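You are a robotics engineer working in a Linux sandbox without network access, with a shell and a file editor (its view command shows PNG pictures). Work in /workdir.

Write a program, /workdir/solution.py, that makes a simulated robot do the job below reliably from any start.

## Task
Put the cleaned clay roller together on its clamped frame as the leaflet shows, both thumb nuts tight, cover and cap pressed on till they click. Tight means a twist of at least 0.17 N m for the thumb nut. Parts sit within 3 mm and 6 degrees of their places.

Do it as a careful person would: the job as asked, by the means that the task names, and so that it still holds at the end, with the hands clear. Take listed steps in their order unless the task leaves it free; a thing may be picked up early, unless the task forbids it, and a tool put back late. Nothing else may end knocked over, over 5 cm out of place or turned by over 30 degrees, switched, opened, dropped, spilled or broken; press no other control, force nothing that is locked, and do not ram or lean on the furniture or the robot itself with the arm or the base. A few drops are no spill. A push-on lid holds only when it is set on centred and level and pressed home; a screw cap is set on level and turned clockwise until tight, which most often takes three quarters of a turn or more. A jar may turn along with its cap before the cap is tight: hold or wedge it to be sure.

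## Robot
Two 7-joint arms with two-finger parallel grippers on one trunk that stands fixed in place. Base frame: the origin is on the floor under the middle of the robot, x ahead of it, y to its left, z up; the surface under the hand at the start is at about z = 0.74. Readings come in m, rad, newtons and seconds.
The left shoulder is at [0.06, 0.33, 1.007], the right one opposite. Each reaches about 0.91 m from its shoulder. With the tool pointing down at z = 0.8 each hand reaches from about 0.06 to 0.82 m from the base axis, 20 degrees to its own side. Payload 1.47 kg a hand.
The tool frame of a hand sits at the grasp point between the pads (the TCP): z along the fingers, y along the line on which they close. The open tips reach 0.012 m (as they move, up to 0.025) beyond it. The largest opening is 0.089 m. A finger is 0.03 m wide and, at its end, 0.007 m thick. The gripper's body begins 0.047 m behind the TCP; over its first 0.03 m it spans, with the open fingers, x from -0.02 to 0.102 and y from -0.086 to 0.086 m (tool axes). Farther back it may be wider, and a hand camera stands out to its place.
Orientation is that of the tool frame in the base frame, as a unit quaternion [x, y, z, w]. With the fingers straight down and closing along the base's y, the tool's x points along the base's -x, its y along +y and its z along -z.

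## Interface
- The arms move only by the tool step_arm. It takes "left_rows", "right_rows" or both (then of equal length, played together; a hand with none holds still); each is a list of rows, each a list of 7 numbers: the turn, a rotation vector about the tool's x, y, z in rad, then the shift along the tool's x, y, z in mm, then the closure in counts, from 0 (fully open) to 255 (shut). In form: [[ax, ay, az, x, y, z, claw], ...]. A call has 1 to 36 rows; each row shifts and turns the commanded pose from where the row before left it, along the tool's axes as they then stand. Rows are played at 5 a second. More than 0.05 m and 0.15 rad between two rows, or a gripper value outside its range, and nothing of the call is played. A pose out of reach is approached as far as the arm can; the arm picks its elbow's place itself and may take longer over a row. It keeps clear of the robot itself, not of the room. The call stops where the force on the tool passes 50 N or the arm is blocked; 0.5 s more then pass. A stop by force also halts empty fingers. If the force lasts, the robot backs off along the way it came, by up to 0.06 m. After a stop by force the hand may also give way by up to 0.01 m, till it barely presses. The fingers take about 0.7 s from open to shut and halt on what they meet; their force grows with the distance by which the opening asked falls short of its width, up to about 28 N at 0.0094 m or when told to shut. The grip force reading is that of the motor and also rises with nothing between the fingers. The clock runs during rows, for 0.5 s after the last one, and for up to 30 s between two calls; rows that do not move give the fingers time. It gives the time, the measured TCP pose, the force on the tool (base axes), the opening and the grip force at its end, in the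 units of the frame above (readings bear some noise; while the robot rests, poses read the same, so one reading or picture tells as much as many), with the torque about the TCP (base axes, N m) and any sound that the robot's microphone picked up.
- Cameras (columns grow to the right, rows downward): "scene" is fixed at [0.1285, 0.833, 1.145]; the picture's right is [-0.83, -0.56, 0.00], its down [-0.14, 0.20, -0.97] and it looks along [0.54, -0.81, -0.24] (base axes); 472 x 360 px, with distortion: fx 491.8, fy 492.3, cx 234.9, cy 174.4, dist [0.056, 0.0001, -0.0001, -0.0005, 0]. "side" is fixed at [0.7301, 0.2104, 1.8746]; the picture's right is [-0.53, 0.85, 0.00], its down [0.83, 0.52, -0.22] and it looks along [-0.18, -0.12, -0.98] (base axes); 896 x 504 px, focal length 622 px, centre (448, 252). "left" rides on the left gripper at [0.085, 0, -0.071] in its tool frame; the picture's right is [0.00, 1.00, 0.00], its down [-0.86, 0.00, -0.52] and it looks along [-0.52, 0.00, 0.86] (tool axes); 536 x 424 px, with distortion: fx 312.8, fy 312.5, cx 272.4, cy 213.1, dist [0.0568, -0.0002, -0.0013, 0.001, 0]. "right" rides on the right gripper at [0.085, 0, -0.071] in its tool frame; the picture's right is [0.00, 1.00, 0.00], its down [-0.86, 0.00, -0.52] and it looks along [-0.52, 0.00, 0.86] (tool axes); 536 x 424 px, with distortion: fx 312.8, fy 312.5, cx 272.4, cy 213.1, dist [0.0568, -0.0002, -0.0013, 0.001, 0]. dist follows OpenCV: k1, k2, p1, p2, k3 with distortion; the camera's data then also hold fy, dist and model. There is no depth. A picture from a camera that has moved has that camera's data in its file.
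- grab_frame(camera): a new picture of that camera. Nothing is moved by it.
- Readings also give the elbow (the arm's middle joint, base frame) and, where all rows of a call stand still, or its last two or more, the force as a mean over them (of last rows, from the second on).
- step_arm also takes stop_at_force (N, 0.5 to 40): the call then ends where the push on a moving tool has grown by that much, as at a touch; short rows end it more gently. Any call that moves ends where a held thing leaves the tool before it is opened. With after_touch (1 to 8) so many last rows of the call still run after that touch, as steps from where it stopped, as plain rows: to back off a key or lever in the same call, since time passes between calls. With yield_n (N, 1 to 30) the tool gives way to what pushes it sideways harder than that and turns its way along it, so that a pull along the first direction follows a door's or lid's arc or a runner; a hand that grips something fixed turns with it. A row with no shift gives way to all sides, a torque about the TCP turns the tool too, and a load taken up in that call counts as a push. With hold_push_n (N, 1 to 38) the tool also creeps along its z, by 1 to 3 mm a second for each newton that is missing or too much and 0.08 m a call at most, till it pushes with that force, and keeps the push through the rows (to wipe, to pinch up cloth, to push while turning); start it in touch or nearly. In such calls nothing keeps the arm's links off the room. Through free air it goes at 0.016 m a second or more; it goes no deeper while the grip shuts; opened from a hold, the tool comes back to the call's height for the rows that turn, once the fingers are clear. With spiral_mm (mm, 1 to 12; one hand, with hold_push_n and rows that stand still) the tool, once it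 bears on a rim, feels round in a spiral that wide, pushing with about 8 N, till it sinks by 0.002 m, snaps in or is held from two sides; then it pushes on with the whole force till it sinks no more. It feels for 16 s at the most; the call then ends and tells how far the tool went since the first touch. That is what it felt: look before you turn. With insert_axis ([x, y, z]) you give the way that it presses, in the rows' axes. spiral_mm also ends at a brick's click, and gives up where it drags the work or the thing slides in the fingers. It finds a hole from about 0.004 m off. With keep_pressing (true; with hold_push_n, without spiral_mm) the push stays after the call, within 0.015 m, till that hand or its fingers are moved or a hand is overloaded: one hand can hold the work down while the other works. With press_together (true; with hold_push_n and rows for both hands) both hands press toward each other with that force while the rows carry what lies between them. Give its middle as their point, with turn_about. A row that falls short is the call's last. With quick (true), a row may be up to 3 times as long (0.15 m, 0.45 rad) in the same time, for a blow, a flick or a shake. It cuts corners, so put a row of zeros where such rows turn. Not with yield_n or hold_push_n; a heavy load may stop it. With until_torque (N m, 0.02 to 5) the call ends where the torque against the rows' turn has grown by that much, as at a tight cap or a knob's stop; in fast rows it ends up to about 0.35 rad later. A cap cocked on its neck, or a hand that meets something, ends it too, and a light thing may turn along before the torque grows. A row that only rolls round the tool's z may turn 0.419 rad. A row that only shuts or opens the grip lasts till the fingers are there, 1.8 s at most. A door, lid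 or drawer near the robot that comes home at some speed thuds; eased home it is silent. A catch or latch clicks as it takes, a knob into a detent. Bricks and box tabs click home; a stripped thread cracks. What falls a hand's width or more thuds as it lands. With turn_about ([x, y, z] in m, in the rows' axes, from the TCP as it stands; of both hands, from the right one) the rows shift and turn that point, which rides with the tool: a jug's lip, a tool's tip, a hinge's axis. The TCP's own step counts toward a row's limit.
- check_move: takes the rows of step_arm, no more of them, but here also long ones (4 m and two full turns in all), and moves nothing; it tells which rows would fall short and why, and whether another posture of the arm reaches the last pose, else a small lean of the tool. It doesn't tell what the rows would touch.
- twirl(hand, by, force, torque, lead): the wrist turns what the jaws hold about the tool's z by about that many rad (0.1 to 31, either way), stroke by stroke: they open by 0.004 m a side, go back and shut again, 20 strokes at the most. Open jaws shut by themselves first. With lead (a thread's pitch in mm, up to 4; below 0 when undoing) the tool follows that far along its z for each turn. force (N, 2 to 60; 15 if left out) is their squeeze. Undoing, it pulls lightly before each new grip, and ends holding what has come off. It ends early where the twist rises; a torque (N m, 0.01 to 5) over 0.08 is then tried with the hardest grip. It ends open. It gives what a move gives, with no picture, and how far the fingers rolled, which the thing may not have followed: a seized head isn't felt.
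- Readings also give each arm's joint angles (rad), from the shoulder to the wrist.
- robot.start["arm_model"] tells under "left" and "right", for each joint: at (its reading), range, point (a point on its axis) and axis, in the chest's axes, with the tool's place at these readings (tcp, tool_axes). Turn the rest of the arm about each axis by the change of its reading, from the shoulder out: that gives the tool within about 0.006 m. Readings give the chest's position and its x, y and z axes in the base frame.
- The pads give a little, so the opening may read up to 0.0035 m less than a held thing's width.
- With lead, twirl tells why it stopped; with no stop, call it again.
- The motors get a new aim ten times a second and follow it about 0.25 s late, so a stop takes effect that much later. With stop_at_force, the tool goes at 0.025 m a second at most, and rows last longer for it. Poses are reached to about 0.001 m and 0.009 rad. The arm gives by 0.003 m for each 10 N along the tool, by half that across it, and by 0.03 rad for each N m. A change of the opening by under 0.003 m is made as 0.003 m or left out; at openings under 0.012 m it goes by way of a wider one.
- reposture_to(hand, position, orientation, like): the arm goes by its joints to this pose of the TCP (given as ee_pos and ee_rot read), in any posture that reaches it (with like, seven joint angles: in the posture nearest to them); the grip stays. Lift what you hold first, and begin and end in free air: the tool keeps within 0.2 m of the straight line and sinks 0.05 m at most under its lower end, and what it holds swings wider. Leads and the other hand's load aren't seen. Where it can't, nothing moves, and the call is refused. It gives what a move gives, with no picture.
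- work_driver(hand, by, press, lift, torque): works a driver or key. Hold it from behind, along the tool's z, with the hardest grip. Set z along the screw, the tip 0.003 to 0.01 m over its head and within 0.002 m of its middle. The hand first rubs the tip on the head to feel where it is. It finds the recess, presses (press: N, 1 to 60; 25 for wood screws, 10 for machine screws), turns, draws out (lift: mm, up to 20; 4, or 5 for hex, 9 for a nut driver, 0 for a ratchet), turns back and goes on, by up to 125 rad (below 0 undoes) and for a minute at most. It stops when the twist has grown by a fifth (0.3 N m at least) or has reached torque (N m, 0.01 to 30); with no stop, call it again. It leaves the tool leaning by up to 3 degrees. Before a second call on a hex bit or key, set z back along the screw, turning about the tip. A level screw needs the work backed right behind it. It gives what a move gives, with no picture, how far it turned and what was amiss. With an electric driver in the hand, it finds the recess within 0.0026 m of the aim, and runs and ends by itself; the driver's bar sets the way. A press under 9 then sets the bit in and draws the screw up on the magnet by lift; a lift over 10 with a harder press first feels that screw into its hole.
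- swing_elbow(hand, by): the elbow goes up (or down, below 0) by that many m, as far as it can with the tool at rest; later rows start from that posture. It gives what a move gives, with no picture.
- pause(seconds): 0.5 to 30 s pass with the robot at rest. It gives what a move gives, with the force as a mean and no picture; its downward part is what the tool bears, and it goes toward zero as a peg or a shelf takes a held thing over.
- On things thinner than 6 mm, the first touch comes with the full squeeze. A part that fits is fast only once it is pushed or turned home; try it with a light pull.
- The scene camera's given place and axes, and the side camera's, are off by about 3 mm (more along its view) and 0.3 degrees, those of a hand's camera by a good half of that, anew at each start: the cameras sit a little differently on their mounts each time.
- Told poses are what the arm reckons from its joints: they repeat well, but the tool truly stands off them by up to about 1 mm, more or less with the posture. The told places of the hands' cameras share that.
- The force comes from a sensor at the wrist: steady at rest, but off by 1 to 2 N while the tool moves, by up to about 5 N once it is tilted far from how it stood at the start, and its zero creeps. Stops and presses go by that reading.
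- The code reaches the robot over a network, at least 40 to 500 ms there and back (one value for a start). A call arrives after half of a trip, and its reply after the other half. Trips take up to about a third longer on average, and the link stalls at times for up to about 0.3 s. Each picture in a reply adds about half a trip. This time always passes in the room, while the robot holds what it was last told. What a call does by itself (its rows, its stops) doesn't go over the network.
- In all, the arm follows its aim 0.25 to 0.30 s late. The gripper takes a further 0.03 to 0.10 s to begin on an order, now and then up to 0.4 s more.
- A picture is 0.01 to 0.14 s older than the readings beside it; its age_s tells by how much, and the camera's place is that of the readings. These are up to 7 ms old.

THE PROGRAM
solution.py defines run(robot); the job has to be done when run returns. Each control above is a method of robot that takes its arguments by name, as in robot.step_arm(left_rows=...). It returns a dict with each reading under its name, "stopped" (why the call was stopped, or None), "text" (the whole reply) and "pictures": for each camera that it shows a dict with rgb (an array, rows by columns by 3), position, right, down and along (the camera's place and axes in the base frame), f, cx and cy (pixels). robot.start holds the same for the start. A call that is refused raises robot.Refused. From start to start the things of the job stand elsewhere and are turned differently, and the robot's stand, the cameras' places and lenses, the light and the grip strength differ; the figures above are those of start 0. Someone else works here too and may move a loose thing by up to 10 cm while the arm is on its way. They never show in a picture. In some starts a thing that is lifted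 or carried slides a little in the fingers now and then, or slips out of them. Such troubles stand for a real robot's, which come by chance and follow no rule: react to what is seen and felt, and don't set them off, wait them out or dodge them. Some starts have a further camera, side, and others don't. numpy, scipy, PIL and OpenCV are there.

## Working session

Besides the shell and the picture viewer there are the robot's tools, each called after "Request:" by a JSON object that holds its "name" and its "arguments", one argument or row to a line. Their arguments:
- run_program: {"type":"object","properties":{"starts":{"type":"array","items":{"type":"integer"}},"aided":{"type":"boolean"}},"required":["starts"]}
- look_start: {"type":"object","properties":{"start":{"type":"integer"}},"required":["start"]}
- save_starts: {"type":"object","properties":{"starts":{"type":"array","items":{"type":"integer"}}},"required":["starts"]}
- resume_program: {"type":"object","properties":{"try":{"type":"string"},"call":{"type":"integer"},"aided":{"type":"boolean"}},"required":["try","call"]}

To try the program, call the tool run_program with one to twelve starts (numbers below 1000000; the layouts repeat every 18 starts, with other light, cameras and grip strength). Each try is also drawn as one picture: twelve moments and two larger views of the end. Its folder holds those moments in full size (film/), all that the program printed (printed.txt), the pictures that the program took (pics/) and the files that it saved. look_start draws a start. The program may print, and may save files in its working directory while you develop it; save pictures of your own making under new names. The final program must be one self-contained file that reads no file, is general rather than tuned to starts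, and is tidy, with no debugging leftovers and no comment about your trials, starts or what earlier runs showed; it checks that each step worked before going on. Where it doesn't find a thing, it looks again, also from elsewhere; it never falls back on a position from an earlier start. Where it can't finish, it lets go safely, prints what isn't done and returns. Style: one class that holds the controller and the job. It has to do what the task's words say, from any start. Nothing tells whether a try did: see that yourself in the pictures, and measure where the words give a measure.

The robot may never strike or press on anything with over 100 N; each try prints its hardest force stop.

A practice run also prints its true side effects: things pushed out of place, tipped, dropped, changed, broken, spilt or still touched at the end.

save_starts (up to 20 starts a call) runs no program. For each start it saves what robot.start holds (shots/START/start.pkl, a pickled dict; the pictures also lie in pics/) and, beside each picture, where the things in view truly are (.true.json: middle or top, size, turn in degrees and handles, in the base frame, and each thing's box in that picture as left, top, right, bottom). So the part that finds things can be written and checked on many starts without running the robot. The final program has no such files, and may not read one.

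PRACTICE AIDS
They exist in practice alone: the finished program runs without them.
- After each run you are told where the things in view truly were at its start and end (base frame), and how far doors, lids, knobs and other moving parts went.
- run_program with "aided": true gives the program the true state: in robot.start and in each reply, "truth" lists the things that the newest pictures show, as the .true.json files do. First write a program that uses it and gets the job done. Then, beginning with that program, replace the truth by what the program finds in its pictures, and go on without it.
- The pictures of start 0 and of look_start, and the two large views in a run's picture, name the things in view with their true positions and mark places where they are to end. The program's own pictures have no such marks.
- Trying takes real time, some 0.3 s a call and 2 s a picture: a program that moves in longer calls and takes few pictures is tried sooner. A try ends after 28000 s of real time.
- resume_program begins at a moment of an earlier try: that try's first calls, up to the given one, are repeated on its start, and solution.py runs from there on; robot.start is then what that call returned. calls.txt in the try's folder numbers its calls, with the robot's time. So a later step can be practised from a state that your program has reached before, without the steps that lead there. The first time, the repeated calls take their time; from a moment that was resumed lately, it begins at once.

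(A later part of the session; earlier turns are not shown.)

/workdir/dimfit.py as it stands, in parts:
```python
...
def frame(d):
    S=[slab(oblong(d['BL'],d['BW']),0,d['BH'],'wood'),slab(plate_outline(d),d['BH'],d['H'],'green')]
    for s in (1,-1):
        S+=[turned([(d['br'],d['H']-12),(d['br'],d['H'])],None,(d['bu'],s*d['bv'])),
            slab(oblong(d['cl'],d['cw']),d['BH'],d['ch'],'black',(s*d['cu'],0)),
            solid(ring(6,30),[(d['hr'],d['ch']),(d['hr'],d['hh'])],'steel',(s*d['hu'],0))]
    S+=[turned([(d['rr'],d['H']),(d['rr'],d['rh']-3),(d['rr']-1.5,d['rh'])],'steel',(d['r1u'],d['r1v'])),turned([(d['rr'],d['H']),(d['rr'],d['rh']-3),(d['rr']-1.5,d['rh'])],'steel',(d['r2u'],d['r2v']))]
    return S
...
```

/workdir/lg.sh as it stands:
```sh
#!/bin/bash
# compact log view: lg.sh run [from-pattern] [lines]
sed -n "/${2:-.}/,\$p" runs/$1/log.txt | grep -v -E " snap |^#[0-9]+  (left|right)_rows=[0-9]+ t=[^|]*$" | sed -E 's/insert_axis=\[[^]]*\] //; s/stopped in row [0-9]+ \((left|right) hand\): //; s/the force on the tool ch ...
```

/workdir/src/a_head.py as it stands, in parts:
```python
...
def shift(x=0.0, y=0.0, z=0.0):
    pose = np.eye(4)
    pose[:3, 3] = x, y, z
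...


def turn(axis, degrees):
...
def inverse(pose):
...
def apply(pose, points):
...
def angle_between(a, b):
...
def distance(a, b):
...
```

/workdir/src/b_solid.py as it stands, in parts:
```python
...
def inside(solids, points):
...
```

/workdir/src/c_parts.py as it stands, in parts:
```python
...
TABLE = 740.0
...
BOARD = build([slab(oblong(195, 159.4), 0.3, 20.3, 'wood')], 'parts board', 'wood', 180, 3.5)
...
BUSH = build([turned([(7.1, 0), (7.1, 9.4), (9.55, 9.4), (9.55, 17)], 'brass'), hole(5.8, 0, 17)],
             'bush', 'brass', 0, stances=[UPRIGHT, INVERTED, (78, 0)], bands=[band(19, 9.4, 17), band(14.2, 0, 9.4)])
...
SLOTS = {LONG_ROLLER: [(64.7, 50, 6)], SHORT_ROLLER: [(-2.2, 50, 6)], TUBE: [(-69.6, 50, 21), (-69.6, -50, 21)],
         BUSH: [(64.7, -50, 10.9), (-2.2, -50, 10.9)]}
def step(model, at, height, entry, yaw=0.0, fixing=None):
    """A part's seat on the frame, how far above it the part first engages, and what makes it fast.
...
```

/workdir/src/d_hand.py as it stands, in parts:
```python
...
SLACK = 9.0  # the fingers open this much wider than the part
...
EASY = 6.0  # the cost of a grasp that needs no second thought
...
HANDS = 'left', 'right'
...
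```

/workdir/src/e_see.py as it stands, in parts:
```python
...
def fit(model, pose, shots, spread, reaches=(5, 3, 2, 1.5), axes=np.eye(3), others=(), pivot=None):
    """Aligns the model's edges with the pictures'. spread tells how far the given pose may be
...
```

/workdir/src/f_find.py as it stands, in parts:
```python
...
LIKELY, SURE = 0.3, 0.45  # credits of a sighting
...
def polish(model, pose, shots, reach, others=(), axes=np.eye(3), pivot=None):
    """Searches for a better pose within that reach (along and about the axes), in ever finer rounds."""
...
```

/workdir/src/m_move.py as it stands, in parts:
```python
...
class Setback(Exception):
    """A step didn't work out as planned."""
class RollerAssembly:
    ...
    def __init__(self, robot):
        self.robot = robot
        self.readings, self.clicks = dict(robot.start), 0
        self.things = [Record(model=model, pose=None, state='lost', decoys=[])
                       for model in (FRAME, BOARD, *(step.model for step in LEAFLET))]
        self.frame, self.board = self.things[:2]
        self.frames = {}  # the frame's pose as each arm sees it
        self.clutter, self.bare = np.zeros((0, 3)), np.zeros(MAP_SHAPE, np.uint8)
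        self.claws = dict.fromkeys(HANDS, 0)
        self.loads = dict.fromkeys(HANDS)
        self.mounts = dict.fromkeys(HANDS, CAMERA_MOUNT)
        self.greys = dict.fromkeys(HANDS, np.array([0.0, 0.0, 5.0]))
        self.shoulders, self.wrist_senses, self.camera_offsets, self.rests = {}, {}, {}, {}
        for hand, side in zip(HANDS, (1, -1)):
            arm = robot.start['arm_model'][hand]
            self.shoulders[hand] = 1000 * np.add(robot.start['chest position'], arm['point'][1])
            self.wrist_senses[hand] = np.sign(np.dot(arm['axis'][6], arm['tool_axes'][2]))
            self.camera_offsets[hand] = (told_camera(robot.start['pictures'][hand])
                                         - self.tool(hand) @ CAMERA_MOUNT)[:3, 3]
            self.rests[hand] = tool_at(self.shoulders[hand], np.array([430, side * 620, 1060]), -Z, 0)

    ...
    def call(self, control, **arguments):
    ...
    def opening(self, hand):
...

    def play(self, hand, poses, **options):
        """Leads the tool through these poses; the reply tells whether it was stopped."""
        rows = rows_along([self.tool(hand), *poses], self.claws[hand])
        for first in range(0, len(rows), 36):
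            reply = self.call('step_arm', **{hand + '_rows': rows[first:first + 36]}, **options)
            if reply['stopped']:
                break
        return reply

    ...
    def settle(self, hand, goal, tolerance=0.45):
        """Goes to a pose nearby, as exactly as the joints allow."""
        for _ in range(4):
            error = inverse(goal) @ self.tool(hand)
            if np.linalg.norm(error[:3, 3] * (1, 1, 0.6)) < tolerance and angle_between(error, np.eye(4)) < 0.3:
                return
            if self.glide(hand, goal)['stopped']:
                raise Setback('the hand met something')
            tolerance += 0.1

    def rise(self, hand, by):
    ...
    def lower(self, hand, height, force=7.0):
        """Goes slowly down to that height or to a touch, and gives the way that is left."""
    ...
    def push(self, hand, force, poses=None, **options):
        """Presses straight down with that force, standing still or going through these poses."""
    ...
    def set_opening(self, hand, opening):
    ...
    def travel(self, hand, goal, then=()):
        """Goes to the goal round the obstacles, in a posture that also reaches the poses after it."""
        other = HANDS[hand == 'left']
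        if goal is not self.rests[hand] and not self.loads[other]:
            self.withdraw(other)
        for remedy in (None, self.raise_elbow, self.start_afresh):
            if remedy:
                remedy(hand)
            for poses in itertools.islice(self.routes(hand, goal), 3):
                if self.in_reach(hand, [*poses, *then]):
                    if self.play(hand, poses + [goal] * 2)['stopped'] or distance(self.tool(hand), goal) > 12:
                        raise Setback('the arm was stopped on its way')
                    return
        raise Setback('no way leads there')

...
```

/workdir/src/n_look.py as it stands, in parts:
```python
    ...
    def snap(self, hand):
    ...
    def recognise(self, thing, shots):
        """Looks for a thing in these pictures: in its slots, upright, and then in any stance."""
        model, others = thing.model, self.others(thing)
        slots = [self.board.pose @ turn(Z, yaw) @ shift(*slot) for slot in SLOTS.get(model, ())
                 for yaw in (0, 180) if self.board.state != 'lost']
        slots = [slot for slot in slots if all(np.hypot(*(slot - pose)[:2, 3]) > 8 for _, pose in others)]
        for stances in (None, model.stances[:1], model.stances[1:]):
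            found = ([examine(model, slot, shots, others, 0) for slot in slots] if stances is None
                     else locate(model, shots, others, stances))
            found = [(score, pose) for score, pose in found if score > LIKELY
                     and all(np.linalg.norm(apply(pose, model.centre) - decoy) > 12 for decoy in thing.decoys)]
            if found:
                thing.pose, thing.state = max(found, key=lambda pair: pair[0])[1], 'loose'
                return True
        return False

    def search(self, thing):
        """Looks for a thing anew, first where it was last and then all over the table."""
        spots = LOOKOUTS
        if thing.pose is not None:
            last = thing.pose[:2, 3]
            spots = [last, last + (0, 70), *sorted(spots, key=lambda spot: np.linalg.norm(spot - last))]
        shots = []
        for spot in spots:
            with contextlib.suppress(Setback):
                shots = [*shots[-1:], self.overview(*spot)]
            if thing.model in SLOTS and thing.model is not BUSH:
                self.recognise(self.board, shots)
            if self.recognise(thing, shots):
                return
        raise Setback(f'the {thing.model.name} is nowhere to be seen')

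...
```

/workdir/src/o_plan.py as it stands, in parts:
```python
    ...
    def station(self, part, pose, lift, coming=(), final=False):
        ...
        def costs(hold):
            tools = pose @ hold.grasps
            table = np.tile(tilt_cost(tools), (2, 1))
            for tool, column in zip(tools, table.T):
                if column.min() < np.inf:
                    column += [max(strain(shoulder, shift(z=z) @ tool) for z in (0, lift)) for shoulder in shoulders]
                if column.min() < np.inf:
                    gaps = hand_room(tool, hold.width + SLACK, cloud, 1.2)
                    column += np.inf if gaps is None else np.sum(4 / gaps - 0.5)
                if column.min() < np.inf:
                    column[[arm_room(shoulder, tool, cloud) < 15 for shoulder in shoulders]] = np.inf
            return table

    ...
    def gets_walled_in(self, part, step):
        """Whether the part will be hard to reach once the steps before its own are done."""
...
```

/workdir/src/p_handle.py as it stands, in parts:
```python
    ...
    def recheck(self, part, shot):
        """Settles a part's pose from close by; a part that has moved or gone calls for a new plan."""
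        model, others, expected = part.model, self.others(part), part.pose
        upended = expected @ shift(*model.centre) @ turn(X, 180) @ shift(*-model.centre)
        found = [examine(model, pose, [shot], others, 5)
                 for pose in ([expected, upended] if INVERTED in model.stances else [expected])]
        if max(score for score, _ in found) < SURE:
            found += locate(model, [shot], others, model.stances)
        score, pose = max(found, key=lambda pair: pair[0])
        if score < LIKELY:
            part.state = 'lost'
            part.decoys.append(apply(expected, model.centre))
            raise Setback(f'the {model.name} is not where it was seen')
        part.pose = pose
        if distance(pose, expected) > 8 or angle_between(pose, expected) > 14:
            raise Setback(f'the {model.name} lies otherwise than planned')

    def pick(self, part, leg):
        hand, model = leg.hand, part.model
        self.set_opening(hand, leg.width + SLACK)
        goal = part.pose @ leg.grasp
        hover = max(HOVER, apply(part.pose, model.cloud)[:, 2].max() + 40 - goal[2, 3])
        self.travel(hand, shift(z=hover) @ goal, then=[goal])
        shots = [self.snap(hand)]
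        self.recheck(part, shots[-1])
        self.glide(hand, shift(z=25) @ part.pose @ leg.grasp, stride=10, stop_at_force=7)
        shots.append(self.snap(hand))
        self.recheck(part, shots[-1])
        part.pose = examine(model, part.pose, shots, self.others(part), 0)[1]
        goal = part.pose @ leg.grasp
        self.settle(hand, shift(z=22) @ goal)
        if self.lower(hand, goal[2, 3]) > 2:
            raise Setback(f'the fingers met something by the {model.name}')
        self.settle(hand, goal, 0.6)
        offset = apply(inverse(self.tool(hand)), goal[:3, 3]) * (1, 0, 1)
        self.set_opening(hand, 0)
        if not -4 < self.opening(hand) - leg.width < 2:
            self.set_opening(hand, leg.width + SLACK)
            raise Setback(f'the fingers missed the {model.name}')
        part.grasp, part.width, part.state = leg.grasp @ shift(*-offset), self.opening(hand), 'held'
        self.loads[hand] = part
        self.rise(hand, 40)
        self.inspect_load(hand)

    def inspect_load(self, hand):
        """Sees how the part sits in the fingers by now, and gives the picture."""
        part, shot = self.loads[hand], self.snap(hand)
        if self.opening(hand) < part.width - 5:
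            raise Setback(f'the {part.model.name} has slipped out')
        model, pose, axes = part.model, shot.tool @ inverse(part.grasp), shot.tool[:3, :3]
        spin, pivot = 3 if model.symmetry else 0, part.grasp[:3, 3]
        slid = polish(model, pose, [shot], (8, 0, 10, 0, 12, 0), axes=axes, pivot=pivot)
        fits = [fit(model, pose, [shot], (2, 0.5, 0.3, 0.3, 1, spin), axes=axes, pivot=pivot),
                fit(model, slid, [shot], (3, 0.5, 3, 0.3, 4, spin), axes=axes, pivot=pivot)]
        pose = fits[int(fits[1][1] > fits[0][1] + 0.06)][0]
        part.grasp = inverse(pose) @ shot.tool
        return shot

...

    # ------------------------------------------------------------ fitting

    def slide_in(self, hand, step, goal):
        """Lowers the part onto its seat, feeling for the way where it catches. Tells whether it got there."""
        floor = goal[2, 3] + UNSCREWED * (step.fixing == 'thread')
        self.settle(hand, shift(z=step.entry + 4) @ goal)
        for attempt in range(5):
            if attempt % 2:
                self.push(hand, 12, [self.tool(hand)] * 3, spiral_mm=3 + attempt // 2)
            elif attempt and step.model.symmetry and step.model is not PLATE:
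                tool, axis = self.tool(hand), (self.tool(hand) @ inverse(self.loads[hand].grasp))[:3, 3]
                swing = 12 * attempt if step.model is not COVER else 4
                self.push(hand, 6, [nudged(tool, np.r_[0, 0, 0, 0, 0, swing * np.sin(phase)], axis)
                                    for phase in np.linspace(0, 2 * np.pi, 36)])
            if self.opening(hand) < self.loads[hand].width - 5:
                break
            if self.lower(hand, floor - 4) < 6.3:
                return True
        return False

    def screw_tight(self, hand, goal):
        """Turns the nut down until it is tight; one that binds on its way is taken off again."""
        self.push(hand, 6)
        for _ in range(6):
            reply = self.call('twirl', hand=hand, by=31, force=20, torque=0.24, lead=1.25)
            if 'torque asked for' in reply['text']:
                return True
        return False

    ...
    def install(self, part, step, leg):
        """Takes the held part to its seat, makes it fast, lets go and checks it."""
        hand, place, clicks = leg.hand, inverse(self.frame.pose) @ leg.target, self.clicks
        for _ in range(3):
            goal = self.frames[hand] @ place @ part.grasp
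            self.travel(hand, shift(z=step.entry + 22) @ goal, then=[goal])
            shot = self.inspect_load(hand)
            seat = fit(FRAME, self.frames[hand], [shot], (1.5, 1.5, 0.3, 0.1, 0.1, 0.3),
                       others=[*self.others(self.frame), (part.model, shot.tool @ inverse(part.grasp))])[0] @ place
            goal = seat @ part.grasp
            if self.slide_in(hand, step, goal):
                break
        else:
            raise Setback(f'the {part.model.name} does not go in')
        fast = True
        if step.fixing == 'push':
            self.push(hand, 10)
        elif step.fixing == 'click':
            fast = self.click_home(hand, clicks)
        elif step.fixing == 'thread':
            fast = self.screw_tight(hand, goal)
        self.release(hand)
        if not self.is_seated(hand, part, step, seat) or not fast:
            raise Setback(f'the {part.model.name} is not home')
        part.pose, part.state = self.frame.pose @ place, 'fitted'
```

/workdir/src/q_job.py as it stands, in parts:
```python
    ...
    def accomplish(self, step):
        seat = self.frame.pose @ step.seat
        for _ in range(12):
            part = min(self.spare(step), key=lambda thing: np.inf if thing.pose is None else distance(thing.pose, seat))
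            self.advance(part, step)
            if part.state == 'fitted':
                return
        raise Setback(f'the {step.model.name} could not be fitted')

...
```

```bash
cd /workdir && grep -h -E "twirl" runs/013_start7/log.txt runs/012_start7/log.txt | cut -c1-420; ls runs/013_start7; ./lg.sh 013_start7 "===== 7 " 32
```

```text
#301 twirl by=31 force=20 torque=0.24 lead=1.25 t=682.6 [508.4 -51.9 926.2] F [-0.6, -0.6, -0.1] T [0.09, -0.09, 0.0] w 37.7 q [35, 14, -3, 107, 2, 61, 160] | fingers rolled: 19.548 strokes: 7
#302 twirl by=31 force=20 torque=0.24 lead=1.25 t=742.8 [508.3 -51.7 923.9] F [-0.8, 0.2, -0.3] T [-0.03, -0.11, -0.01] w 37.7 q [32, 13, -1, 107, 1, 59, 152] | fingers rolled: 15.533 strokes: 6
#303 twirl by=31 force=20 torque=0.24 lead=1.25 t=767.2 [508.3 -52.2 923. ] F [-0.4, 0.5, 0.4] T [-0.07, -0.07, -0.01] w 37.4 q [26, 14, 6, 107, -1, 59, 87] | fingers rolled: 2.304 strokes: 3 stopped: the twist at the wrist rose to the torque asked for
#324 twirl by=31 force=20 torque=0.24 lead=1.25 t=865.2 [482.1   2.3 926.8] F [-0.3, 0.0, 0.2] T [0.0, -0.04, -0.01] w 37.7 q [41, 15, -3, 104, 1, 61, 158] | fingers rolled: 19.373 strokes: 7
#325 twirl by=31 force=20 torque=0.24 lead=1.25 t=925.7 [482.4   2.6 923.9] F [-0.5, -0.2, 0.2] T [0.03, -0.08, 0.0] w 37.7 q [39, 16, -1, 104, 1, 61, 158] | fingers rolled: 15.708 strokes: 6
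#326 twirl by=31 force=20 torque=0.24 lead=1.25 t=957.9 [482.4   2.  923.8] F [0.0, -0.2, 0.3] T [0.04, -0.01, 0.0] w 37.7 q [21, 17, 19, 104, -6, 62, -9] | fingers rolled: 3.176 strokes: 4 stopped: the twist at the wrist rose to the torque asked for
calls.txt
film
film.png
log.txt
mounts.pkl
pics
printed.txt
shots.pkl
solution.py
===== 7 thumb nut loose t 582.3
 plan right 0.5 final w 24.5 tilt [0, 0] yaw [120, 90] 0s
 examine 0.51 [379.37 25.6 747.89] yaw 0 lean 0
 examine 0.23 [380.61 23.31 747.87] yaw -0 lean 180
 recheck ERR [ 0.37 -0.4 -0.11] yaw 0.0 lean 0.4 true tilt 0 foot 0
#283 r8 saf=7 t=590.9 [379.5 24.9 795.6] F [-0.3, 0.0, 0.4] w 33.7
 examine 0.38 [379.28 25.26 747.97] yaw 0 lean 0
 examine 0.15 [381.84 23.17 747.91] yaw 0 lean 180
 examine 0.38 [379.22 25.3 748.05] yaw -0 lean 0
 examine 0.39 [379.24 25.31 748.06] yaw 0 lean 0
 examine 0.38 [379.25 25.3 748.05] yaw 0 lean 0
 examine 0.09 [442.76 53.65 747.99] yaw 0 lean 0
 examine 0.16 [381.88 23.19 748.02] yaw 0 lean 180
 examine 0.14 [381.58 23.1 748.01] yaw 0 lean 180
 examine 0.14 [381.2 22.79 748.01] yaw 0 lean 180
 examine 0.17 [382.09 23.06 748.03] yaw 0 lean 180
 examine 0.29 [379.56 26.12 753.31] yaw -139 lean 77
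 examine 0.20 [380.73 26.2 752.76] yaw -108 lean 88
 examine 0.24 [377.7 25.06 753.25] yaw -174 lean 81
 examine 0.23 [381.15 24.71 750.78] yaw -123 lean 73
 examine 0.25 [380.33 25.77 750.94] yaw -131 lean 42
 examine 0.22 [380.29 23.81 750.41] yaw -149 lean 45
 examine 0.30 [376.99 26.15 752.6 ] yaw 148 lean 53
 examine 0.15 [381.23 23.52 751.51] yaw -8 lean 38
 recheck ERR [ 0.24 -0.69 0.06] yaw 0.0 lean 0.2 true tilt 0 foot 0
#286 r10 saf=7.0 t=596.7 [379.8 25.8 770.6] F [-0.8, -0.6, 0.6] w 33.7
 lower left -0.5
 fit thumb nut 0.76 d[0.4 0.04 0.14] w[ 0.03 0.67 -0. ]
 fit thumb nut 0.76 d[ 4.41 0.04 -5.44] w[ 0.04 1.53 -0. ]
 inhand ERR [0.35 0.28 0.17] yaw 0.0 lean 0.8 true tilt 0 foot 40
 fit thumb nut 0.84 d[ 0.06 -0.08 0.06] w[ 0.05 -0.35 -0. ]
 fit thumb nut 0.85 d[ 3.93 -0.08 -4.01] w[ 0.04 0.51 -0. ]
```

```bash
cd /workdir && for r in 013_start4 013_start10; do echo $r; grep -B4 -A4 "left the tool" runs/$r/log.txt | sed -E 's/ T \[[^]]*\]//; s/  +/ /g' | cut -c1-330; done
```

```text
013_start4
#277 left_rows=4 t=547.0 [651.8 388.4 891.1] F [-0.2, 0.5, 0.0] w 32.0
#278 left_rows=10 stop_at_force=7.0 t=549.9 [651.5 388.2 868.4] F [-0.2, 0.5, 0.3] w 32.0
 lower left -0.1
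#279 left_rows=1 t=551.2 [651.5 388.1 868.5] F [-0.2, 0.2, 0.4] w 21.6
#280 left_rows=10 t=553.5 [651.1 387.9 904.1] F [-0.2, 0.4, -2.5] w 9.7 | stopped in row 7 (left hand): the held thing left the tool; the commanded pose is now the measured one
#281 snap 47 left short roller
 !! inspect_load the short roller has slipped out
#282 left_rows=1 t=555.1 [651.1 387.9 903.9] F [-0.3, 0.5, 0.2] w 32.4
#283 left_rows=9 t=557.7 [650.8 388.1 938.6] F [0.0, 0.3, 0.3] w 32.4
013_start10
#102 snap 21 left bush
 fit bush 0.65 d[ 0. -0.07 0.05] w[ 0.04 -0.76 -0. ]
 fit bush 0.68 d[ 0.99 -0.06 2.14] w[ 0.02 -5.96 -0. ]
 inhand ERR [0.6 0.17 0.41] yaw 0.0 lean 0.9 true tilt 0 foot 40
#104 left_rows=36 t=250.9 [740. 448.8 888.4] F [0.6, 0.5, -0.4] w 0.0 q [-18, 46, 6, 65, 11, 65, 101] | heard: thud stopped in row 7 (left hand): the held thing left the tool; the commanded pose is now the measured one
 !! install the arm was stopped on its way
#105 left_rows=1 t=252.3 [739.7 449.1 888.3] F [0.6, 0.5, -0.4] w 30.1
#106 left_rows=9 t=254.9 [739.4 449.1 923.5] F [0.4, 0.5, -0.3] w 30.1
===== 1 bush lost t 254.9
--
 fit short roller 0.75 d[-1.3 -0.06 -0.12] w[-0.12 0.15 -1.21]
 fit short roller 0.75 d[ 5.9 -0.05 -4.76] w[-0.12 0.27 -1.36]
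 inhand ERR [-0.67 1.69 -2.19] yaw 0.7 lean 1.1 true tilt 0 foot 46
#427 swing_elbow by=0.2 t=871.5 [701.1 285.7 912.1] F [-0.2, 0.0, -3.5] w 21.6 q [-8, 37, 17, 75, -10, 68, -18] | left hand out of reach, approached as far as the arm can: row 1
#429 left_rows=24 t=875.8 [ 502.5 531.5 1067.4] F [0.3, -0.6, -0.8] w 0.0 q [-27, 1, 2, 99, 0, 79, -6] | heard: thud, thud stopped in row 16 (left hand): the held thing left the tool; the commanded pose is now the measured one
#430 left_rows=4 t=877.4 [ 502.5 531.6 1067.3] F [0.2, -0.3, -0.4] w 0.0
#431 reposture_to t=878.6 [ 429.2 621. 1059.7] F [0.1, 0.2, 0.0] w 0.0 q [-33, -2, -5, 104, 0, 78, 0]
 !! install no way leads there
#432 left_rows=1 t=880.0 [ 429.9 619.9 1059.8] F [0.1, 0.1, -0.2] w 32.0
```

```bash
cd /workdir && python3 - <<'E'
import re
def sub(p,a,b,n=1):
    s=open(p).read(); assert s.count(a)>=1,(p,a); open(p,'w').write(s.replace(a,b) if n==0 else s.replace(a,b,n))
m='src/m_move.py'; h='src/p_handle.py'; n='src/n_look.py'; o='src/o_plan.py'; q='src/q_job.py'
sub(m,"""        self.claws = dict""","""        self.mishaps = []  # hands and poses of the tool that led to trouble in the present step
        self.claws = dict""")
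sub(m,"""    def play(self""","""    def mishap(self, hand, tool, reason):
        \"\"\"Notes a pose for later plans to keep away from, and gives the setback to raise.\"\"\"
        self.mishaps.append((hand, tool))
        return Setback(reason)

    def play(self""")
sub(m,"""                raise Setback('the hand met something')""","""                raise self.mishap(hand, goal, 'the hand was stopped')""")
sub(m,"""                        raise Setback('the arm was stopped on its way')""","""                        raise self.mishap(hand, goal, 'the arm was stopped on its way')""")
sub(m,"""        raise Setback('no way leads there')""","""        raise self.mishap(hand, goal, 'no way leads there')""")
sub(o,"""            for tool, column in zip(tools, table.T):""","""            for hand, tool in self.mishaps:
                if np.hypot(*(tool - pose)[:2, 3]) < 90:
                    table[HANDS.index(hand)] += EASY * np.exp(-2 * np.sum((tools - tool)[:, :3, :3] ** 2, (1, 2)))
            for tool, column in zip(tools, table.T):""")
sub(n,"""            found = [(score, pose) for score, pose in found if score > LIKELY
                     and all(np.linalg.norm(apply(pose, model.centre) - decoy) > 12 for decoy in thing.decoys)]
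            if found:
                thing.pose, thing.state = max(found, key=lambda pair: pair[0])[1], 'loose'
                return True
        return False
""","""            score, pose = max([(score - 0.13 * self.doubts(thing, pose), pose) for score, pose in found],
                              key=lambda pair: pair[0], default=(0, None))
            if score > LIKELY:
                thing.pose, thing.state = pose, 'loose'
                return True
        return False

    @staticmethod
    def doubts(thing, pose):
        \"\"\"How often a closer look has failed to find the thing at this pose.\"\"\"
        return sum(np.linalg.norm(apply(pose, thing.model.centre) - decoy) < 12 for decoy in thing.decoys)
""")
sub(n,"""            if thing.model in SLOTS and thing.model is not BUSH:
                self.recognise(self.board, shots)
            if self.recognise(thing, shots):
                return
        raise Setback""","""            if thing.model in SLOTS:
                self.follow_board(shots)
            if self.recognise(thing, shots):
                return
        thing.decoys.clear()
        raise Setback""")
sub(n,"""    def search(self""","""    def follow_board(self, shots):
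        \"\"\"Sees whether the parts board has been moved, along with all that stands on it.\"\"\"
        board, before = self.board, self.board.pose
        riders = [thing for thing in self.things if thing.state == 'loose' and thing.model in SLOTS
                  and before is not None and inside(BOARD.solids, apply(inverse(before), thing.pose[:3, 3] - 2 * Z))]
        for thing in riders:
            thing.state = 'lost'
        if self.recognise(board, shots) and riders:
            board.pose = min(board.pose, board.pose @ turn(Z, 180), key=lambda pose: angle_between(pose, before))
        for thing in riders:
            thing.pose, thing.state = board.pose @ inverse(before) @ thing.pose, 'loose'

    def search(self""")
sub(h,"""        if score < LIKELY:
""","""        if score < LIKELY - 0.08 * self.doubts(part, pose):
""")
sub(h,"""raise Setback(f'the fingers met something by the {model.name}')""","""raise self.mishap(hand, goal, f'the fingers met something by the {model.name}')""")
sub(h,"""raise Setback(f'the fingers missed the {model.name}')""","""raise self.mishap(hand, goal, f'the fingers missed the {model.name}')""")
s=open(h).read()
a=s.index("    def inspect_load"); b=s.index("    # ------------------------------------------------------------ fitting")
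s=s[:a]+'''    def holding(self, hand):
        return bool(self.loads[hand]) and self.claws[hand] == 255 and self.opening(hand) > 3

    def inspect_load(self, hand):
        """Sees how the part sits in the fingers by now, and gives the picture."""
        part = self.loads[hand]
        if abs(self.opening(hand) - part.width) > 2:
            self.call('pause', seconds=1)
        if not self.holding(hand):
            raise Setback(f'the {part.model.name} has slipped out')
        shot = self.snap(hand)
        model, pose, axes = part.model, shot.tool @ inverse(part.grasp), shot.tool[:3, :3]
        spin, pivot = 3 if model.symmetry else 0, part.grasp[:3, 3]
        fits = [fit(model, pose, [shot], (2, 0.5, 0.3, 0.3, 1, spin), axes=axes, pivot=pivot)]
        for drop in (0, 15, 30) if abs(self.opening(hand) - part.width) > 2 else (0,):
            slid = polish(model, shift(z=-drop) @ pose, [shot], (8, 0, 10, 0, 12, 0), axes=axes, pivot=pivot)
            fits.append(fit(model, slid, [shot], (3, 0.5, 3, 0.3, 4, spin), axes=axes, pivot=pivot))
        pose = max(fits, key=lambda pair: pair[1] + 0.06 * (pair is fits[0]))[0]
        part.grasp, part.width = inverse(pose) @ shot.tool, self.opening(hand)
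        return shot

    def carry(self, hand, pose, height):
        """Takes the load to that height over a pose, making up for any slide, and gives a picture from there."""
        part = self.loads[hand]
        for attempt in range(3):
            try:
                self.travel(hand, shift(z=height) @ pose @ part.grasp, then=[pose @ part.grasp])
            except Setback:
                if attempt == 2:
                    raise
            shot = self.inspect_load(hand)
            if distance(self.tool(hand), shift(z=height) @ pose @ part.grasp) < 15:
                return shot
        raise Setback(f'the {part.model.name} keeps sliding')

    def release(self, hand):
        part = self.loads[hand]
        part.pose, part.state, self.loads[hand] = self.tool(hand) @ inverse(part.grasp), 'loose', None
        self.set_opening(hand, part.width + SLACK + 1)
        self.rise(hand, 35)

    def set_down(self, hand, pose):
        part = self.loads[hand]
        self.carry(hand, pose, 45)
        goal = pose @ part.grasp
        self.settle(hand, shift(z=22) @ goal)
        if self.lower(hand, goal[2, 3] - 1, force=5) > 7:
            self.push(hand, 10, [self.tool(hand)] * 3, spiral_mm=6)
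            self.lower(hand, goal[2, 3] - 1, force=5)
        self.release(hand)
        part.pose = pose

    def free_hands(self):
        """Puts back what the hands hold, or notes that it has been lost."""
        for hand, part in self.loads.items():
            if self.holding(hand):
                with contextlib.suppress(Setback, self.robot.Refused):
                    self.set_down(hand, part.pose)
            if self.loads[hand]:
                if self.holding(hand):
                    self.lower(hand, TABLE)
                self.release(hand)
                part.state = 'lost'

'''+s[b:]
open(h,'w').write(s)
sub(h,"""            if self.opening(hand) < self.loads[hand].width - 5:
                break""","""            if not self.holding(hand):
                break""")
sub(h,"""            goal = self.frames[hand] @ place @ part.grasp
            self.travel(hand, shift(z=step.entry + 22) @ goal, then=[goal])
            shot = self.inspect_load(hand)
""","""            shot = self.carry(hand, self.frames[hand] @ place, step.entry + 22)
""")
sub(h,"""            raise Setback(f'the {part.model.name} does not go in')""","""            raise self.mishap(hand, goal, f'the {part.model.name} does not go in')""")
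sub(h,"for _ in range(6):\n            reply = self.call('twirl'","for _ in range(4):\n            reply = self.call('twirl'")
sub(q,"""                for _ in range(3):
                    if part.state == 'lost' or not self.gets_walled_in(part, step):""","""                for _ in range(5):
                    if part.pose is None or not self.gets_walled_in(part, step):""")
sub(q,"""        seat = self.frame.pose @ step.seat
        for _ in range(12):""","""        seat, self.mishaps = self.frame.pose @ step.seat, []
        for _ in range(16):""")
E
python3 build.py dev_base.py dev_log.py
```

```text
1651 lines
```

Request:
{"name": "run_program", "arguments": {
  "starts": [7,0,17],
  "aided": true
}}

```text
start 7: the program ran to its end; ended at 618 s after 234 calls; force stops 0; side effects: none; picture: runs/014_start7/film.png
truly, at the start (base frame, m): roller bush middle [0.557, 0.101, 0.748], turned 157.0 degrees; long roller middle [0.508, 0.167, 0.83], turned -65.0 degrees; roller gear middle [0.419, -0.354, 0.748], turned -41.0 degrees; roller bush middle [0.28, 0.129, 0.748], turned 1.0 degrees; short roller middle [0.48, 0.228, 0.818], turned -65.0 degrees; roller gear middle [0.541, -0.47, 0.748], turned 64.0 degrees; spacer tube middle [0.452, 0.289, 0.815], turned -65.0 degrees; spacer tube middle [0.361, 0.247, 0.815], turned -65.0 degrees; roller side plate middle [0.516, -0.228, 0.746], turned -177.0 degrees; roller hand crank middle [0.627, -0.016, 0.761], turned -73.0 degrees; thumb nut middle [0.379, 0.026, 0.748], turned -177.0 degrees; thumb nut middle [0.469, -0.313, 0.748], turned -9.0 degrees; gear cover middle [0.401, -0.432, 0.75], turned -88.0 degrees; shaft cap middle [0.335, -0.027, 0.748], turned 155.0 degrees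; roller parts board middle [0.435, 0.205, 0.76], turned -65.0 degrees; cheek rest middle [0.56, -0.335, 0.746], turned -90.0 degrees
truly, at the end (base frame, m): roller bush middle [0.6, 0.147, 0.748], turned -24.0 degrees; long roller middle [0.508, 0.167, 0.83], turned -65.0 degrees; roller gear middle [0.419, -0.354, 0.748], turned -41.0 degrees; roller bush middle [0.28, 0.129, 0.748], turned 1.0 degrees; short roller middle [0.48, 0.228, 0.818], turned -65.0 degrees; roller gear middle [0.541, -0.47, 0.748], turned 64.0 degrees; spacer tube middle [0.452, 0.289, 0.815], turned -65.0 degrees; spacer tube middle [0.361, 0.247, 0.815], turned -65.0 degrees; roller side plate middle [0.516, -0.228, 0.746], turned -177.0 degrees; roller hand crank middle [0.627, -0.016, 0.761], turned -73.0 degrees; thumb nut middle [0.379, 0.026, 0.748], turned -177.0 degrees; thumb nut middle [0.469, -0.313, 0.748], turned -9.0 degrees; gear cover middle [0.401, -0.432, 0.75], turned -88.0 degrees; shaft cap middle [0.335, -0.027, 0.748], turned 155.0 degrees; wrapped clay bar middle [0.385, -0.76, 0.749], turned -82.0 degrees; pink mailer left inner wall middle [0.4, -0.872, 0.741], turned to 0.0 degrees (shut 90.0, open 0.0)
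truly, parts that move: pink mailer left inner wall turns from 90 (shut) to 0 (open) degrees: 0 at the start, 0 to 0 on the way, 0 at the end
bush: the bush lies otherwise than planned
bush: the bush has slipped out
bush: the bush lies otherwise than planned
bush: the bush has slipped out
bush: the bush lies otherwise than planned
bush: the bush has slipped out
bush: the bush lies otherwise than planned
bush: the bush has slipped out
bush: the bush lies otherwise than planned
bush: the bush has slipped out
bush: the bush lies otherwise than planned
bush: the bush has slipped out
bush: the bush lies otherwise than planned
bush: the bush has slipped out
bush: the bush lies otherwise than planned
bush: the bush has slipped out
Stopped: the bush could not be fitted. Not fitted: bush, bush, long roller, short roller, spacer tube, spacer tube, side plate, thumb nut, thumb nut, gear, gear, cover, crank, cap

start 0: the program ran to its end; ended at 606 s after 181 calls; force stops 0; side effects: none; picture: runs/014_start0/film.png
truly, at the start (base frame, m): roller bush middle [0.552, 0.102, 0.76], turned -6.0 degrees; long roller middle [0.681, 0.303, 0.83], turned -87.0 degrees; roller gear middle [0.441, -0.059, 0.748], turned 142.0 degrees; roller bush middle [0.591, 0.176, 0.748], turned -121.0 degrees; short roller middle [0.677, 0.37, 0.818], turned -87.0 degrees; roller gear middle [0.376, 0.053, 0.748], turned 137.0 degrees; spacer tube middle [0.673, 0.437, 0.815], turned -87.0 degrees; spacer tube middle [0.573, 0.431, 0.815], turned -87.0 degrees; roller side plate middle [0.806, -0.219, 0.746], turned 154.0 degrees; roller hand crank middle [0.637, -0.121, 0.761], turned -136.0 degrees; thumb nut middle [0.516, -0.161, 0.748], turned -40.0 degrees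; thumb nut middle [0.693, 0.131, 0.748], turned 160.0 degrees; gear cover middle [0.431, -0.361, 0.75], turned -80.0 degrees; shaft cap middle [0.481, -0.219, 0.748], turned -44.0 degrees; roller parts board middle [0.627, 0.365, 0.76], turned -87.0 degrees
truly, at the end (base frame, m): roller bush middle [0.554, 0.13, 0.76], turned -13.0 degrees; long roller middle [0.681, 0.303, 0.83], turned -87.0 degrees; roller gear middle [0.441, -0.059, 0.748], turned 142.0 degrees; roller bush middle [0.542, 0.187, 0.748], turned -79.0 degrees; short roller middle [0.677, 0.37, 0.818], turned -87.0 degrees; roller gear middle [0.376, 0.053, 0.748], turned 137.0 degrees; spacer tube middle [0.673, 0.437, 0.815], turned -87.0 degrees; spacer tube middle [0.573, 0.431, 0.815], turned -87.0 degrees; roller side plate middle [0.806, -0.219, 0.746], turned 154.0 degrees; roller hand crank middle [0.637, -0.121, 0.761], turned -136.0 degrees; thumb nut middle [0.516, -0.161, 0.748], turned -40.0 degrees; thumb nut middle [0.693, 0.131, 0.748], turned 160.0 degrees; gear cover middle [0.431, -0.361, 0.75], turned -80.0 degrees; shaft cap middle [0.481, -0.219, 0.748], turned -44.0 degrees; wrapped clay bar middle [0.485, -0.66, 0.749], turned -82.0 degrees; candle packet middle [0.595, -0.66, 0.749], turned -100.0 degrees
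bush: the bush has slipped out
bush: the bush is not where it was seen
bush: the bush lies otherwise than planned
bush: the bush is not where it was seen
bush: the bush lies otherwise than planned
bush: the bush lies otherwise than planned
bush: the bush lies otherwise than planned
bush: the bush lies otherwise than planned
bush: the bush lies otherwise than planned
bush: the bush has slipped out
bush: the bush lies otherwise than planned
bush: the bush lies otherwise than planned
bush: the bush has slipped out
bush: the bush lies otherwise than planned
bush: the bush is out of reach
bush: the bush is out of reach
Stopped: the bush could not be fitted. Not fitted: bush, bush, long roller, short roller, spacer tube, spacer tube, side plate, thumb nut, thumb nut, gear, gear, cover, crank, cap

start 17: the program ran to its end; ended at 1020 s after 374 calls; force stops 0; side effects: none; picture: runs/014_start17/film.png
truly, at the start (base frame, m): roller bush middle [0.461, 0.338, 0.748], turned -149.0 degrees; long roller middle [0.683, 0.341, 0.83], turned -94.0 degrees; roller gear middle [0.745, -0.049, 0.748], turned -33.0 degrees; roller bush middle [0.775, 0.297, 0.748], turned -123.0 degrees; short roller middle [0.687, 0.408, 0.818], turned -94.0 degrees; roller gear middle [0.516, -0.219, 0.748], turned -82.0 degrees; spacer tube middle [0.692, 0.475, 0.815], turned -94.0 degrees; spacer tube middle [0.592, 0.482, 0.815], turned -94.0 degrees; roller side plate middle [0.681, -0.344, 0.746], turned -166.0 degrees; roller hand crank middle [0.547, -0.092, 0.761], turned -11.0 degrees; thumb nut middle [0.557, 0.162, 0.748], turned 56.0 degrees; thumb nut middle [0.457, 0.256, 0.748], turned -99.0 degrees; gear cover middle [0.806, 0.005, 0.75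], turned -1.0 degrees; shaft cap middle [0.442, 0.124, 0.748], turned -56.0 degrees; roller parts board middle [0.637, 0.409, 0.76], turned -94.0 degrees
truly, at the end (base frame, m): roller bush middle [0.481, 0.285, 0.75], turned -171.0 degrees; long roller middle [0.683, 0.341, 0.83], turned -96.0 degrees; roller gear middle [0.745, -0.049, 0.748], turned -33.0 degrees; roller bush middle [0.829, 0.184, 0.748], turned -119.0 degrees; short roller middle [0.687, 0.408, 0.818], turned -94.0 degrees; roller gear middle [0.516, -0.219, 0.748], turned -82.0 degrees; spacer tube middle [0.692, 0.475, 0.815], turned -94.0 degrees; spacer tube middle [0.592, 0.482, 0.815], turned -94.0 degrees; roller side plate middle [0.681, -0.344, 0.746], turned -166.0 degrees; roller hand crank middle [0.547, -0.092, 0.761], turned -11.0 degrees; thumb nut middle [0.557, 0.162, 0.748], turned 56.0 degrees; thumb nut middle [0.457, 0.256, 0.748], turned -99.0 degrees; gear cover middle [0.807, 0.016, 0.75], turned -4.0 degrees; shaft cap middle [0.442, 0.124, 0.748], turned -56.0 degrees; wrapped clay bar middle [0.535, -0.61, 0.749], turned -82.0 degrees; pink mailer left inner wall middle [0.55, -0.722, 0.741], turned to 0.0 degrees (shut 90.0, open 0.0)
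truly, parts that move: pink mailer left inner wall turns from 90 (shut) to 0 (open) degrees: 0 at the start, 0 to 0 on the way, 0 at the end; pink mailer left front ear turns from 90 (shut) to 0 (open) degrees: -0 at the start, -0 to -0 on the way, -0 at the end; pink mailer front wall turns from 90 (shut) to 0 (open) degrees: 0 at the start, 0 to 0 on the way, 0 at the end; pink mailer left wall top turns from 90 (shut) to 0 (open) degrees: 0 at the start, 0 to 0 on the way, 0 at the end
cover: the cover has slipped out
bush: the bush has slipped out
bush: the bush has slipped out
bush: the bush has slipped out
bush: the bush has slipped out
bush: the bush is not where it was seen
bush: the bush is not where it was seen
bush: the bush has slipped out
bush: the bush lies otherwise than planned
bush: the bush has slipped out
bush: the bush lies otherwise than planned
bush: the bush has slipped out
bush: the bush lies otherwise than planned
bush: the bush lies otherwise than planned
bush: the bush lies otherwise than planned
bush: the bush is not where it was seen
bush: the bush is not where it was seen
Stopped: the bush could not be fitted. Not fitted: bush, bush, long roller, short roller, spacer tube, spacer tube, side plate, thumb nut, thumb nut, gear, gear, cover, crank, cap
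```

```bash
cd /workdir && sed -i 's/self.claws\[hand\] == 255 and/self.claws[hand] > 250 and/' src/p_handle.py && for r in 014_start7 014_start0 014_start17; do echo $r; grep -E "=====|!!|found|recheck|plan" runs/$r/log.txt | sed -E 's/  +/ /g' | cut -c1-150 | head -48; done
```

```text
014_start7
===== 0 bush loose t 74.8
 plan left 2.1 final w 19 tilt [0, 0] yaw [90, 60] 3s
 !! recheck the bush lies otherwise than planned
===== 0 bush loose t 119.5
 plan left 6.0 stop [ 335.69 -130.31 753.57] lean 105 w 14.2 tilt [15, 60] yaw [15, 45] 14s
 recheck ERR [-0.25 0.19 0.49] yaw 0.0 lean 179.7 true tilt 180 foot 0
 recheck ERR [1.64 0.39 0.58] yaw 0.0 lean 179.8 true tilt 180 foot 0
 !! inspect_load the bush has slipped out
===== 0 bush lost t 162.7
 found bush [553.31 124.62 740. ] ERR [0.3 0.62 0.5 ] yaw 0.0 lean 0.0 true tilt 180 foot 0
 plan left 2.4 final w 19 tilt [0, 0] yaw [105, 60] 3s
 !! recheck the bush lies otherwise than planned
===== 0 bush loose t 184.3
 plan left 6.0 stop [ 335.69 -130.31 753.57] lean 105 w 14.2 tilt [15, 60] yaw [0, 45] 14s
 recheck ERR [-0.53 0.87 0.52] yaw 0.0 lean 179.8 true tilt 180 foot 0
 recheck ERR [1.53 0.54 0.57] yaw 0.0 lean 179.8 true tilt 180 foot 0
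 !! inspect_load the bush has slipped out
===== 0 bush lost t 227.8
 found bush [552.66 122.18 740. ] ERR [-0.35 0.16 0.5 ] yaw 0.0 lean 0.1 true tilt 180 foot 0
 plan left 2.7 final w 19 tilt [0, 0] yaw [105, 60] 3s
 !! recheck the bush lies otherwise than planned
===== 0 bush loose t 248.9
 plan left 6.0 stop [ 335.69 -130.31 753.57] lean 105 w 14.2 tilt [15, 60] yaw [-90, 45] 14s
 recheck ERR [-0.09 -0.59 0.49] yaw 0.0 lean 179.7 true tilt 180 foot 0
 recheck ERR [-0.37 -0.14 0.55] yaw 0.0 lean 179.8 true tilt 180 foot 0
 !! inspect_load the bush has slipped out
===== 0 bush lost t 291.9
 found bush [550.16 121.94 740. ] ERR [0.16 0.92 0.5 ] yaw 0.0 lean 0.2 true tilt 180 foot 0
 plan left 2.9 final w 19 tilt [0, 0] yaw [105, 60] 3s
 !! recheck the bush lies otherwise than planned
===== 0 bush loose t 311.4
 plan left 6.0 stop [ 335.69 -130.31 753.57] lean 105 w 14.2 tilt [15, 60] yaw [-15, 45] 17s
 recheck ERR [0.03 0.28 0.54] yaw 0.0 lean 179.7 true tilt 180 foot 0
 recheck ERR [-0.13 -0.04 0.61] yaw 0.0 lean 179.5 true tilt 180 foot 0
 !! inspect_load the bush has slipped out
===== 0 bush lost t 352.7
 found bush [550.33 121.84 740. ] ERR [0.31 0.85 0.5 ] yaw 0.0 lean 0.2 true tilt 180 foot 0
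 plan left 2.9 final w 19 tilt [0, 0] yaw [105, 60] 3s
 !! recheck the bush lies otherwise than planned
===== 0 bush loose t 374.3
 plan left 6.0 stop [ 335.69 -130.31 753.57] lean 105 w 14.2 tilt [15, 60] yaw [0, 45] 17s
 recheck ERR [-0.86 0.7 0.51] yaw 0.0 lean 179.7 true tilt 180 foot 0
 recheck ERR [1.66 0.39 0.57] yaw 0.0 lean 179.8 true tilt 180 foot 0
 !! inspect_load the bush has slipped out
===== 0 bush lost t 426.0
 found bush [569.92 131.5 740. ] ERR [-1.06 -1.47 -1.5 ] yaw 0.0 lean 0.2 true tilt 74 foot -2
 plan left 2.7 final w 19 tilt [0, 0] yaw [120, 60] 3s
 !! recheck the bush lies otherwise than planned
014_start0
===== 0 bush loose t 84.6
 plan left 5.8 final w 19 tilt [30, 30] yaw [-180, -135] 3s
 recheck ERR [ 0.13 -0.71 0.11] yaw 0.0 lean 0.2 true tilt 0 foot 12
 recheck ERR [ 0.37 -0.55 0.26] yaw 0.0 lean 0.3 true tilt 0 foot 12
 !! inspect_load the bush has slipped out
===== 0 bush lost t 166.2
 found bush [553.77 134.05 751.5 ] ERR [-0.25 -1.97 -0. ] yaw 0.0 lean 0.1 true tilt 180 foot 12
 plan left 4.2 final w 19 tilt [0, 0] yaw [-30, 60] 5s
 !! recheck the bush is not where it was seen
===== 0 bush lost t 184.5
 found bush [553.68 135.1 751.51] ERR [-0.35 -0.9 0.01] yaw 0.0 lean 0.2 true tilt 180 foot 12
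 plan left 3.6 final w 19 tilt [0, 0] yaw [-30, 60] 3s
 !! recheck the bush lies otherwise than planned
===== 0 bush loose t 201.9
 plan right 6.0 stop [437.69 136.31 753.57] lean 105 w 14.2 tilt [15, 60] yaw [-180, -45] 18s
 !! recheck the bush is not where it was seen
===== 0 bush lost t 240.5
 found bush [554.81 135.85 769.5 ] ERR [ 0.8 -0.17 18. ] yaw 0.0 lean 0.2 true tilt 180 foot 12
 plan left 3.3 final w 19 tilt [0, 0] yaw [-30, 60] 3s
 !! recheck the bush lies otherwise than planned
===== 0 bush loose t 273.4
 plan right 6.0 stop [437.69 136.31 753.57] lean 105 w 14.2 tilt [15, 60] yaw [180, -45] 16s
 !! recheck the bush lies otherwise than planned
===== 0 bush loose t 310.7
 plan left 3.3 final w 19 tilt [0, 0] yaw [-75, 60] 5s
 !! recheck the bush lies otherwise than planned
===== 0 bush loose t 336.9
 plan right 6.0 stop [437.69 136.31 753.57] lean 105 w 14.2 tilt [15, 60] yaw [180, -45] 16s
 !! recheck the bush lies otherwise than planned
===== 0 bush loose t 375.8
 plan left 3.5 final w 19 tilt [0, 0] yaw [-75, 60] 4s
 !! recheck the bush lies otherwise than planned
===== 0 bush loose t 403.0
 plan right 6.1 stop [437.69 136.31 753.57] lean 105 w 14.2 tilt [15, 60] yaw [180, -45] 17s
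 recheck ERR [-0.5 -1.37 -0.02] yaw 0.0 lean 179.9 true tilt 180 foot 12
 recheck ERR [-2.29 -0.35 0.07] yaw 0.0 lean 179.8 true tilt 180 foot 12
 !! inspect_load the bush has slipped out
===== 0 bush lost t 462.5
 found bush [555.02 130.07 769.5 ] ERR [ 1.03 0.09 18. ] yaw 0.0 lean 0.1 true tilt 180 foot 12
 plan left 4.0 final w 19 tilt [15, 15] yaw [-30, 45] 4s
 !! recheck the bush lies otherwise than planned
===== 0 bush loose t 493.3
 plan right 6.1 stop [437.69 136.31 753.57] lean 105 w 14.2 tilt [15, 60] yaw [135, -45] 17s
 !! recheck the bush lies otherwise than planned
===== 0 bush loose t 528.9
 plan left 4.5 final w 19 tilt [15, 15] yaw [90, -90] 2s
 recheck ERR [-0.34 -0.43 0.35] yaw 0.0 lean 0.0 true tilt 0 foot 0
 recheck ERR [-0.37 -0.64 0.29] yaw 0.0 lean 0.2 true tilt 0 foot 0
014_start17
 found gear [744.4 -50.78 740. ] ERR [-0.59 -1.76 -0.1 ] yaw -0.2 lean 0.2 true tilt 0 foot 0
===== 11 cover loose t 224.1
 plan left 4.5 stop [488.5 4.5 740. ] lean 0 w 62 tilt [30, 30] yaw [-1, 0] 0s
 recheck ERR [0.11 1.38 0.17] yaw 0.6 lean 0.2 true tilt 0 foot 0
 recheck ERR [-0.35 1.63 -0.3 ] yaw 0.0 lean 0.2 true tilt 0 foot 0
 !! inspect_load the cover has slipped out
===== 0 bush loose t 270.7
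 plan left 3.2 final w 19 tilt [15, 15] yaw [45, 45] 2s
 recheck ERR [0.13 1.69 0.47] yaw 0.0 lean 0.3 true tilt 0 foot 0
 recheck ERR [0.08 1.79 0.52] yaw 0.0 lean 0.2 true tilt 0 foot 0
 !! inspect_load the bush has slipped out
===== 0 bush lost t 306.4
 found bush [779.77 288.59 746.63] ERR [-0.19 -2.1 -1.5 ] yaw 0.0 lean 77.3 true tilt 74 foot -3
 plan left 6.2 stop [485.5 1.55 742.53] lean 21 w 19 tilt [15, 54] yaw [-39, -90] 31s
 recheck ERR [-0.94 1.79 -3.29] yaw 0.0 lean 72.5 true tilt 74 foot -3
 recheck ERR [-0.02 0.32 -0.53] yaw 0.0 lean 72.1 true tilt 74 foot -3
 !! inspect_load the bush has slipped out
===== 0 bush lost t 369.0
 found bush [799.62 222.13 747.14] ERR [ 0.08 -2.73 -2.94] yaw 0.0 lean 90.6 true tilt 90 foot -3
 plan left 3.5 stop [485.5 6.81 747.33] lean 78 w 19 tilt [14, 27] yaw [-6, -90] 8s
 recheck ERR [ 0.73 0.89 -1.56] yaw 0.0 lean 84.3 true tilt 90 foot -3
 recheck ERR [-0.1 1.01 -3.01] yaw 0.0 lean 81.9 true tilt 90 foot -3
 !! inspect_load the bush has slipped out
===== 0 bush lost t 421.1
 found bush [799.15 203.89 748.31] ERR [-0.37 -1.45 -1.7 ] yaw 0.0 lean 90.1 true tilt 90 foot -2
 plan left 3.1 stop [485.5 6.81 747.33] lean 78 w 19 tilt [15, 27] yaw [4, -90] 7s
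 recheck ERR [ 0.6 1.22 -1.6 ] yaw 0.0 lean 84.0 true tilt 90 foot -2
 recheck ERR [ 0.57 1.58 -1.59] yaw 0.0 lean 82.7 true tilt 90 foot -2
 !! inspect_load the bush has slipped out
===== 0 bush lost t 469.8
 found bush [825.23 184.77 739.99] ERR [-3.76 0.8 0.49] yaw 0.0 lean 0.2 true tilt 180 foot 0
 plan left 4.3 final w 19 tilt [30, 30] yaw [0, 30] 2s
 !! recheck the bush is not where it was seen
===== 0 bush lost t 499.1
 found bush [ 625.02 -621.98 745.21] ERR [-195.85 -807.45 -0.82] yaw 0.0 lean 76.6 true tilt 180 foot 0
 plan right 3.1 stop [485.5 1.55 742.53] lean 21 w 19 tilt [2, 55] yaw [-10, -83] 2s
 !! recheck the bush is not where it was seen
===== 0 bush loose t 649.6
 plan left 2.1 final w 19 tilt [0, 0] yaw [-120, 60] 2s
 recheck ERR [-1.41 -0.78 0.46] yaw 0.0 lean 0.3 true tilt 0 foot 0
 recheck ERR [-1.49 -0.6 0.44] yaw 0.0 lean 0.2 true tilt 0 foot 0
 !! inspect_load the bush has slipped out
===== 0 bush lost t 691.0
 found bush [463.16 323.85 740.02] ERR [ 0.16 -3.16 -1.48] yaw 0.0 lean 0.0 true tilt 90 foot -1
 plan left 2.1 final w 19 tilt [0, 0] yaw [-15, 60] 2s
 !! recheck the bush lies otherwise than planned
===== 0 bush loose t 728.2
 plan left 3.2 stop [485.5 1.55 742.53] lean 21 w 19 tilt [12, 54] yaw [-74, -90] 2s
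```

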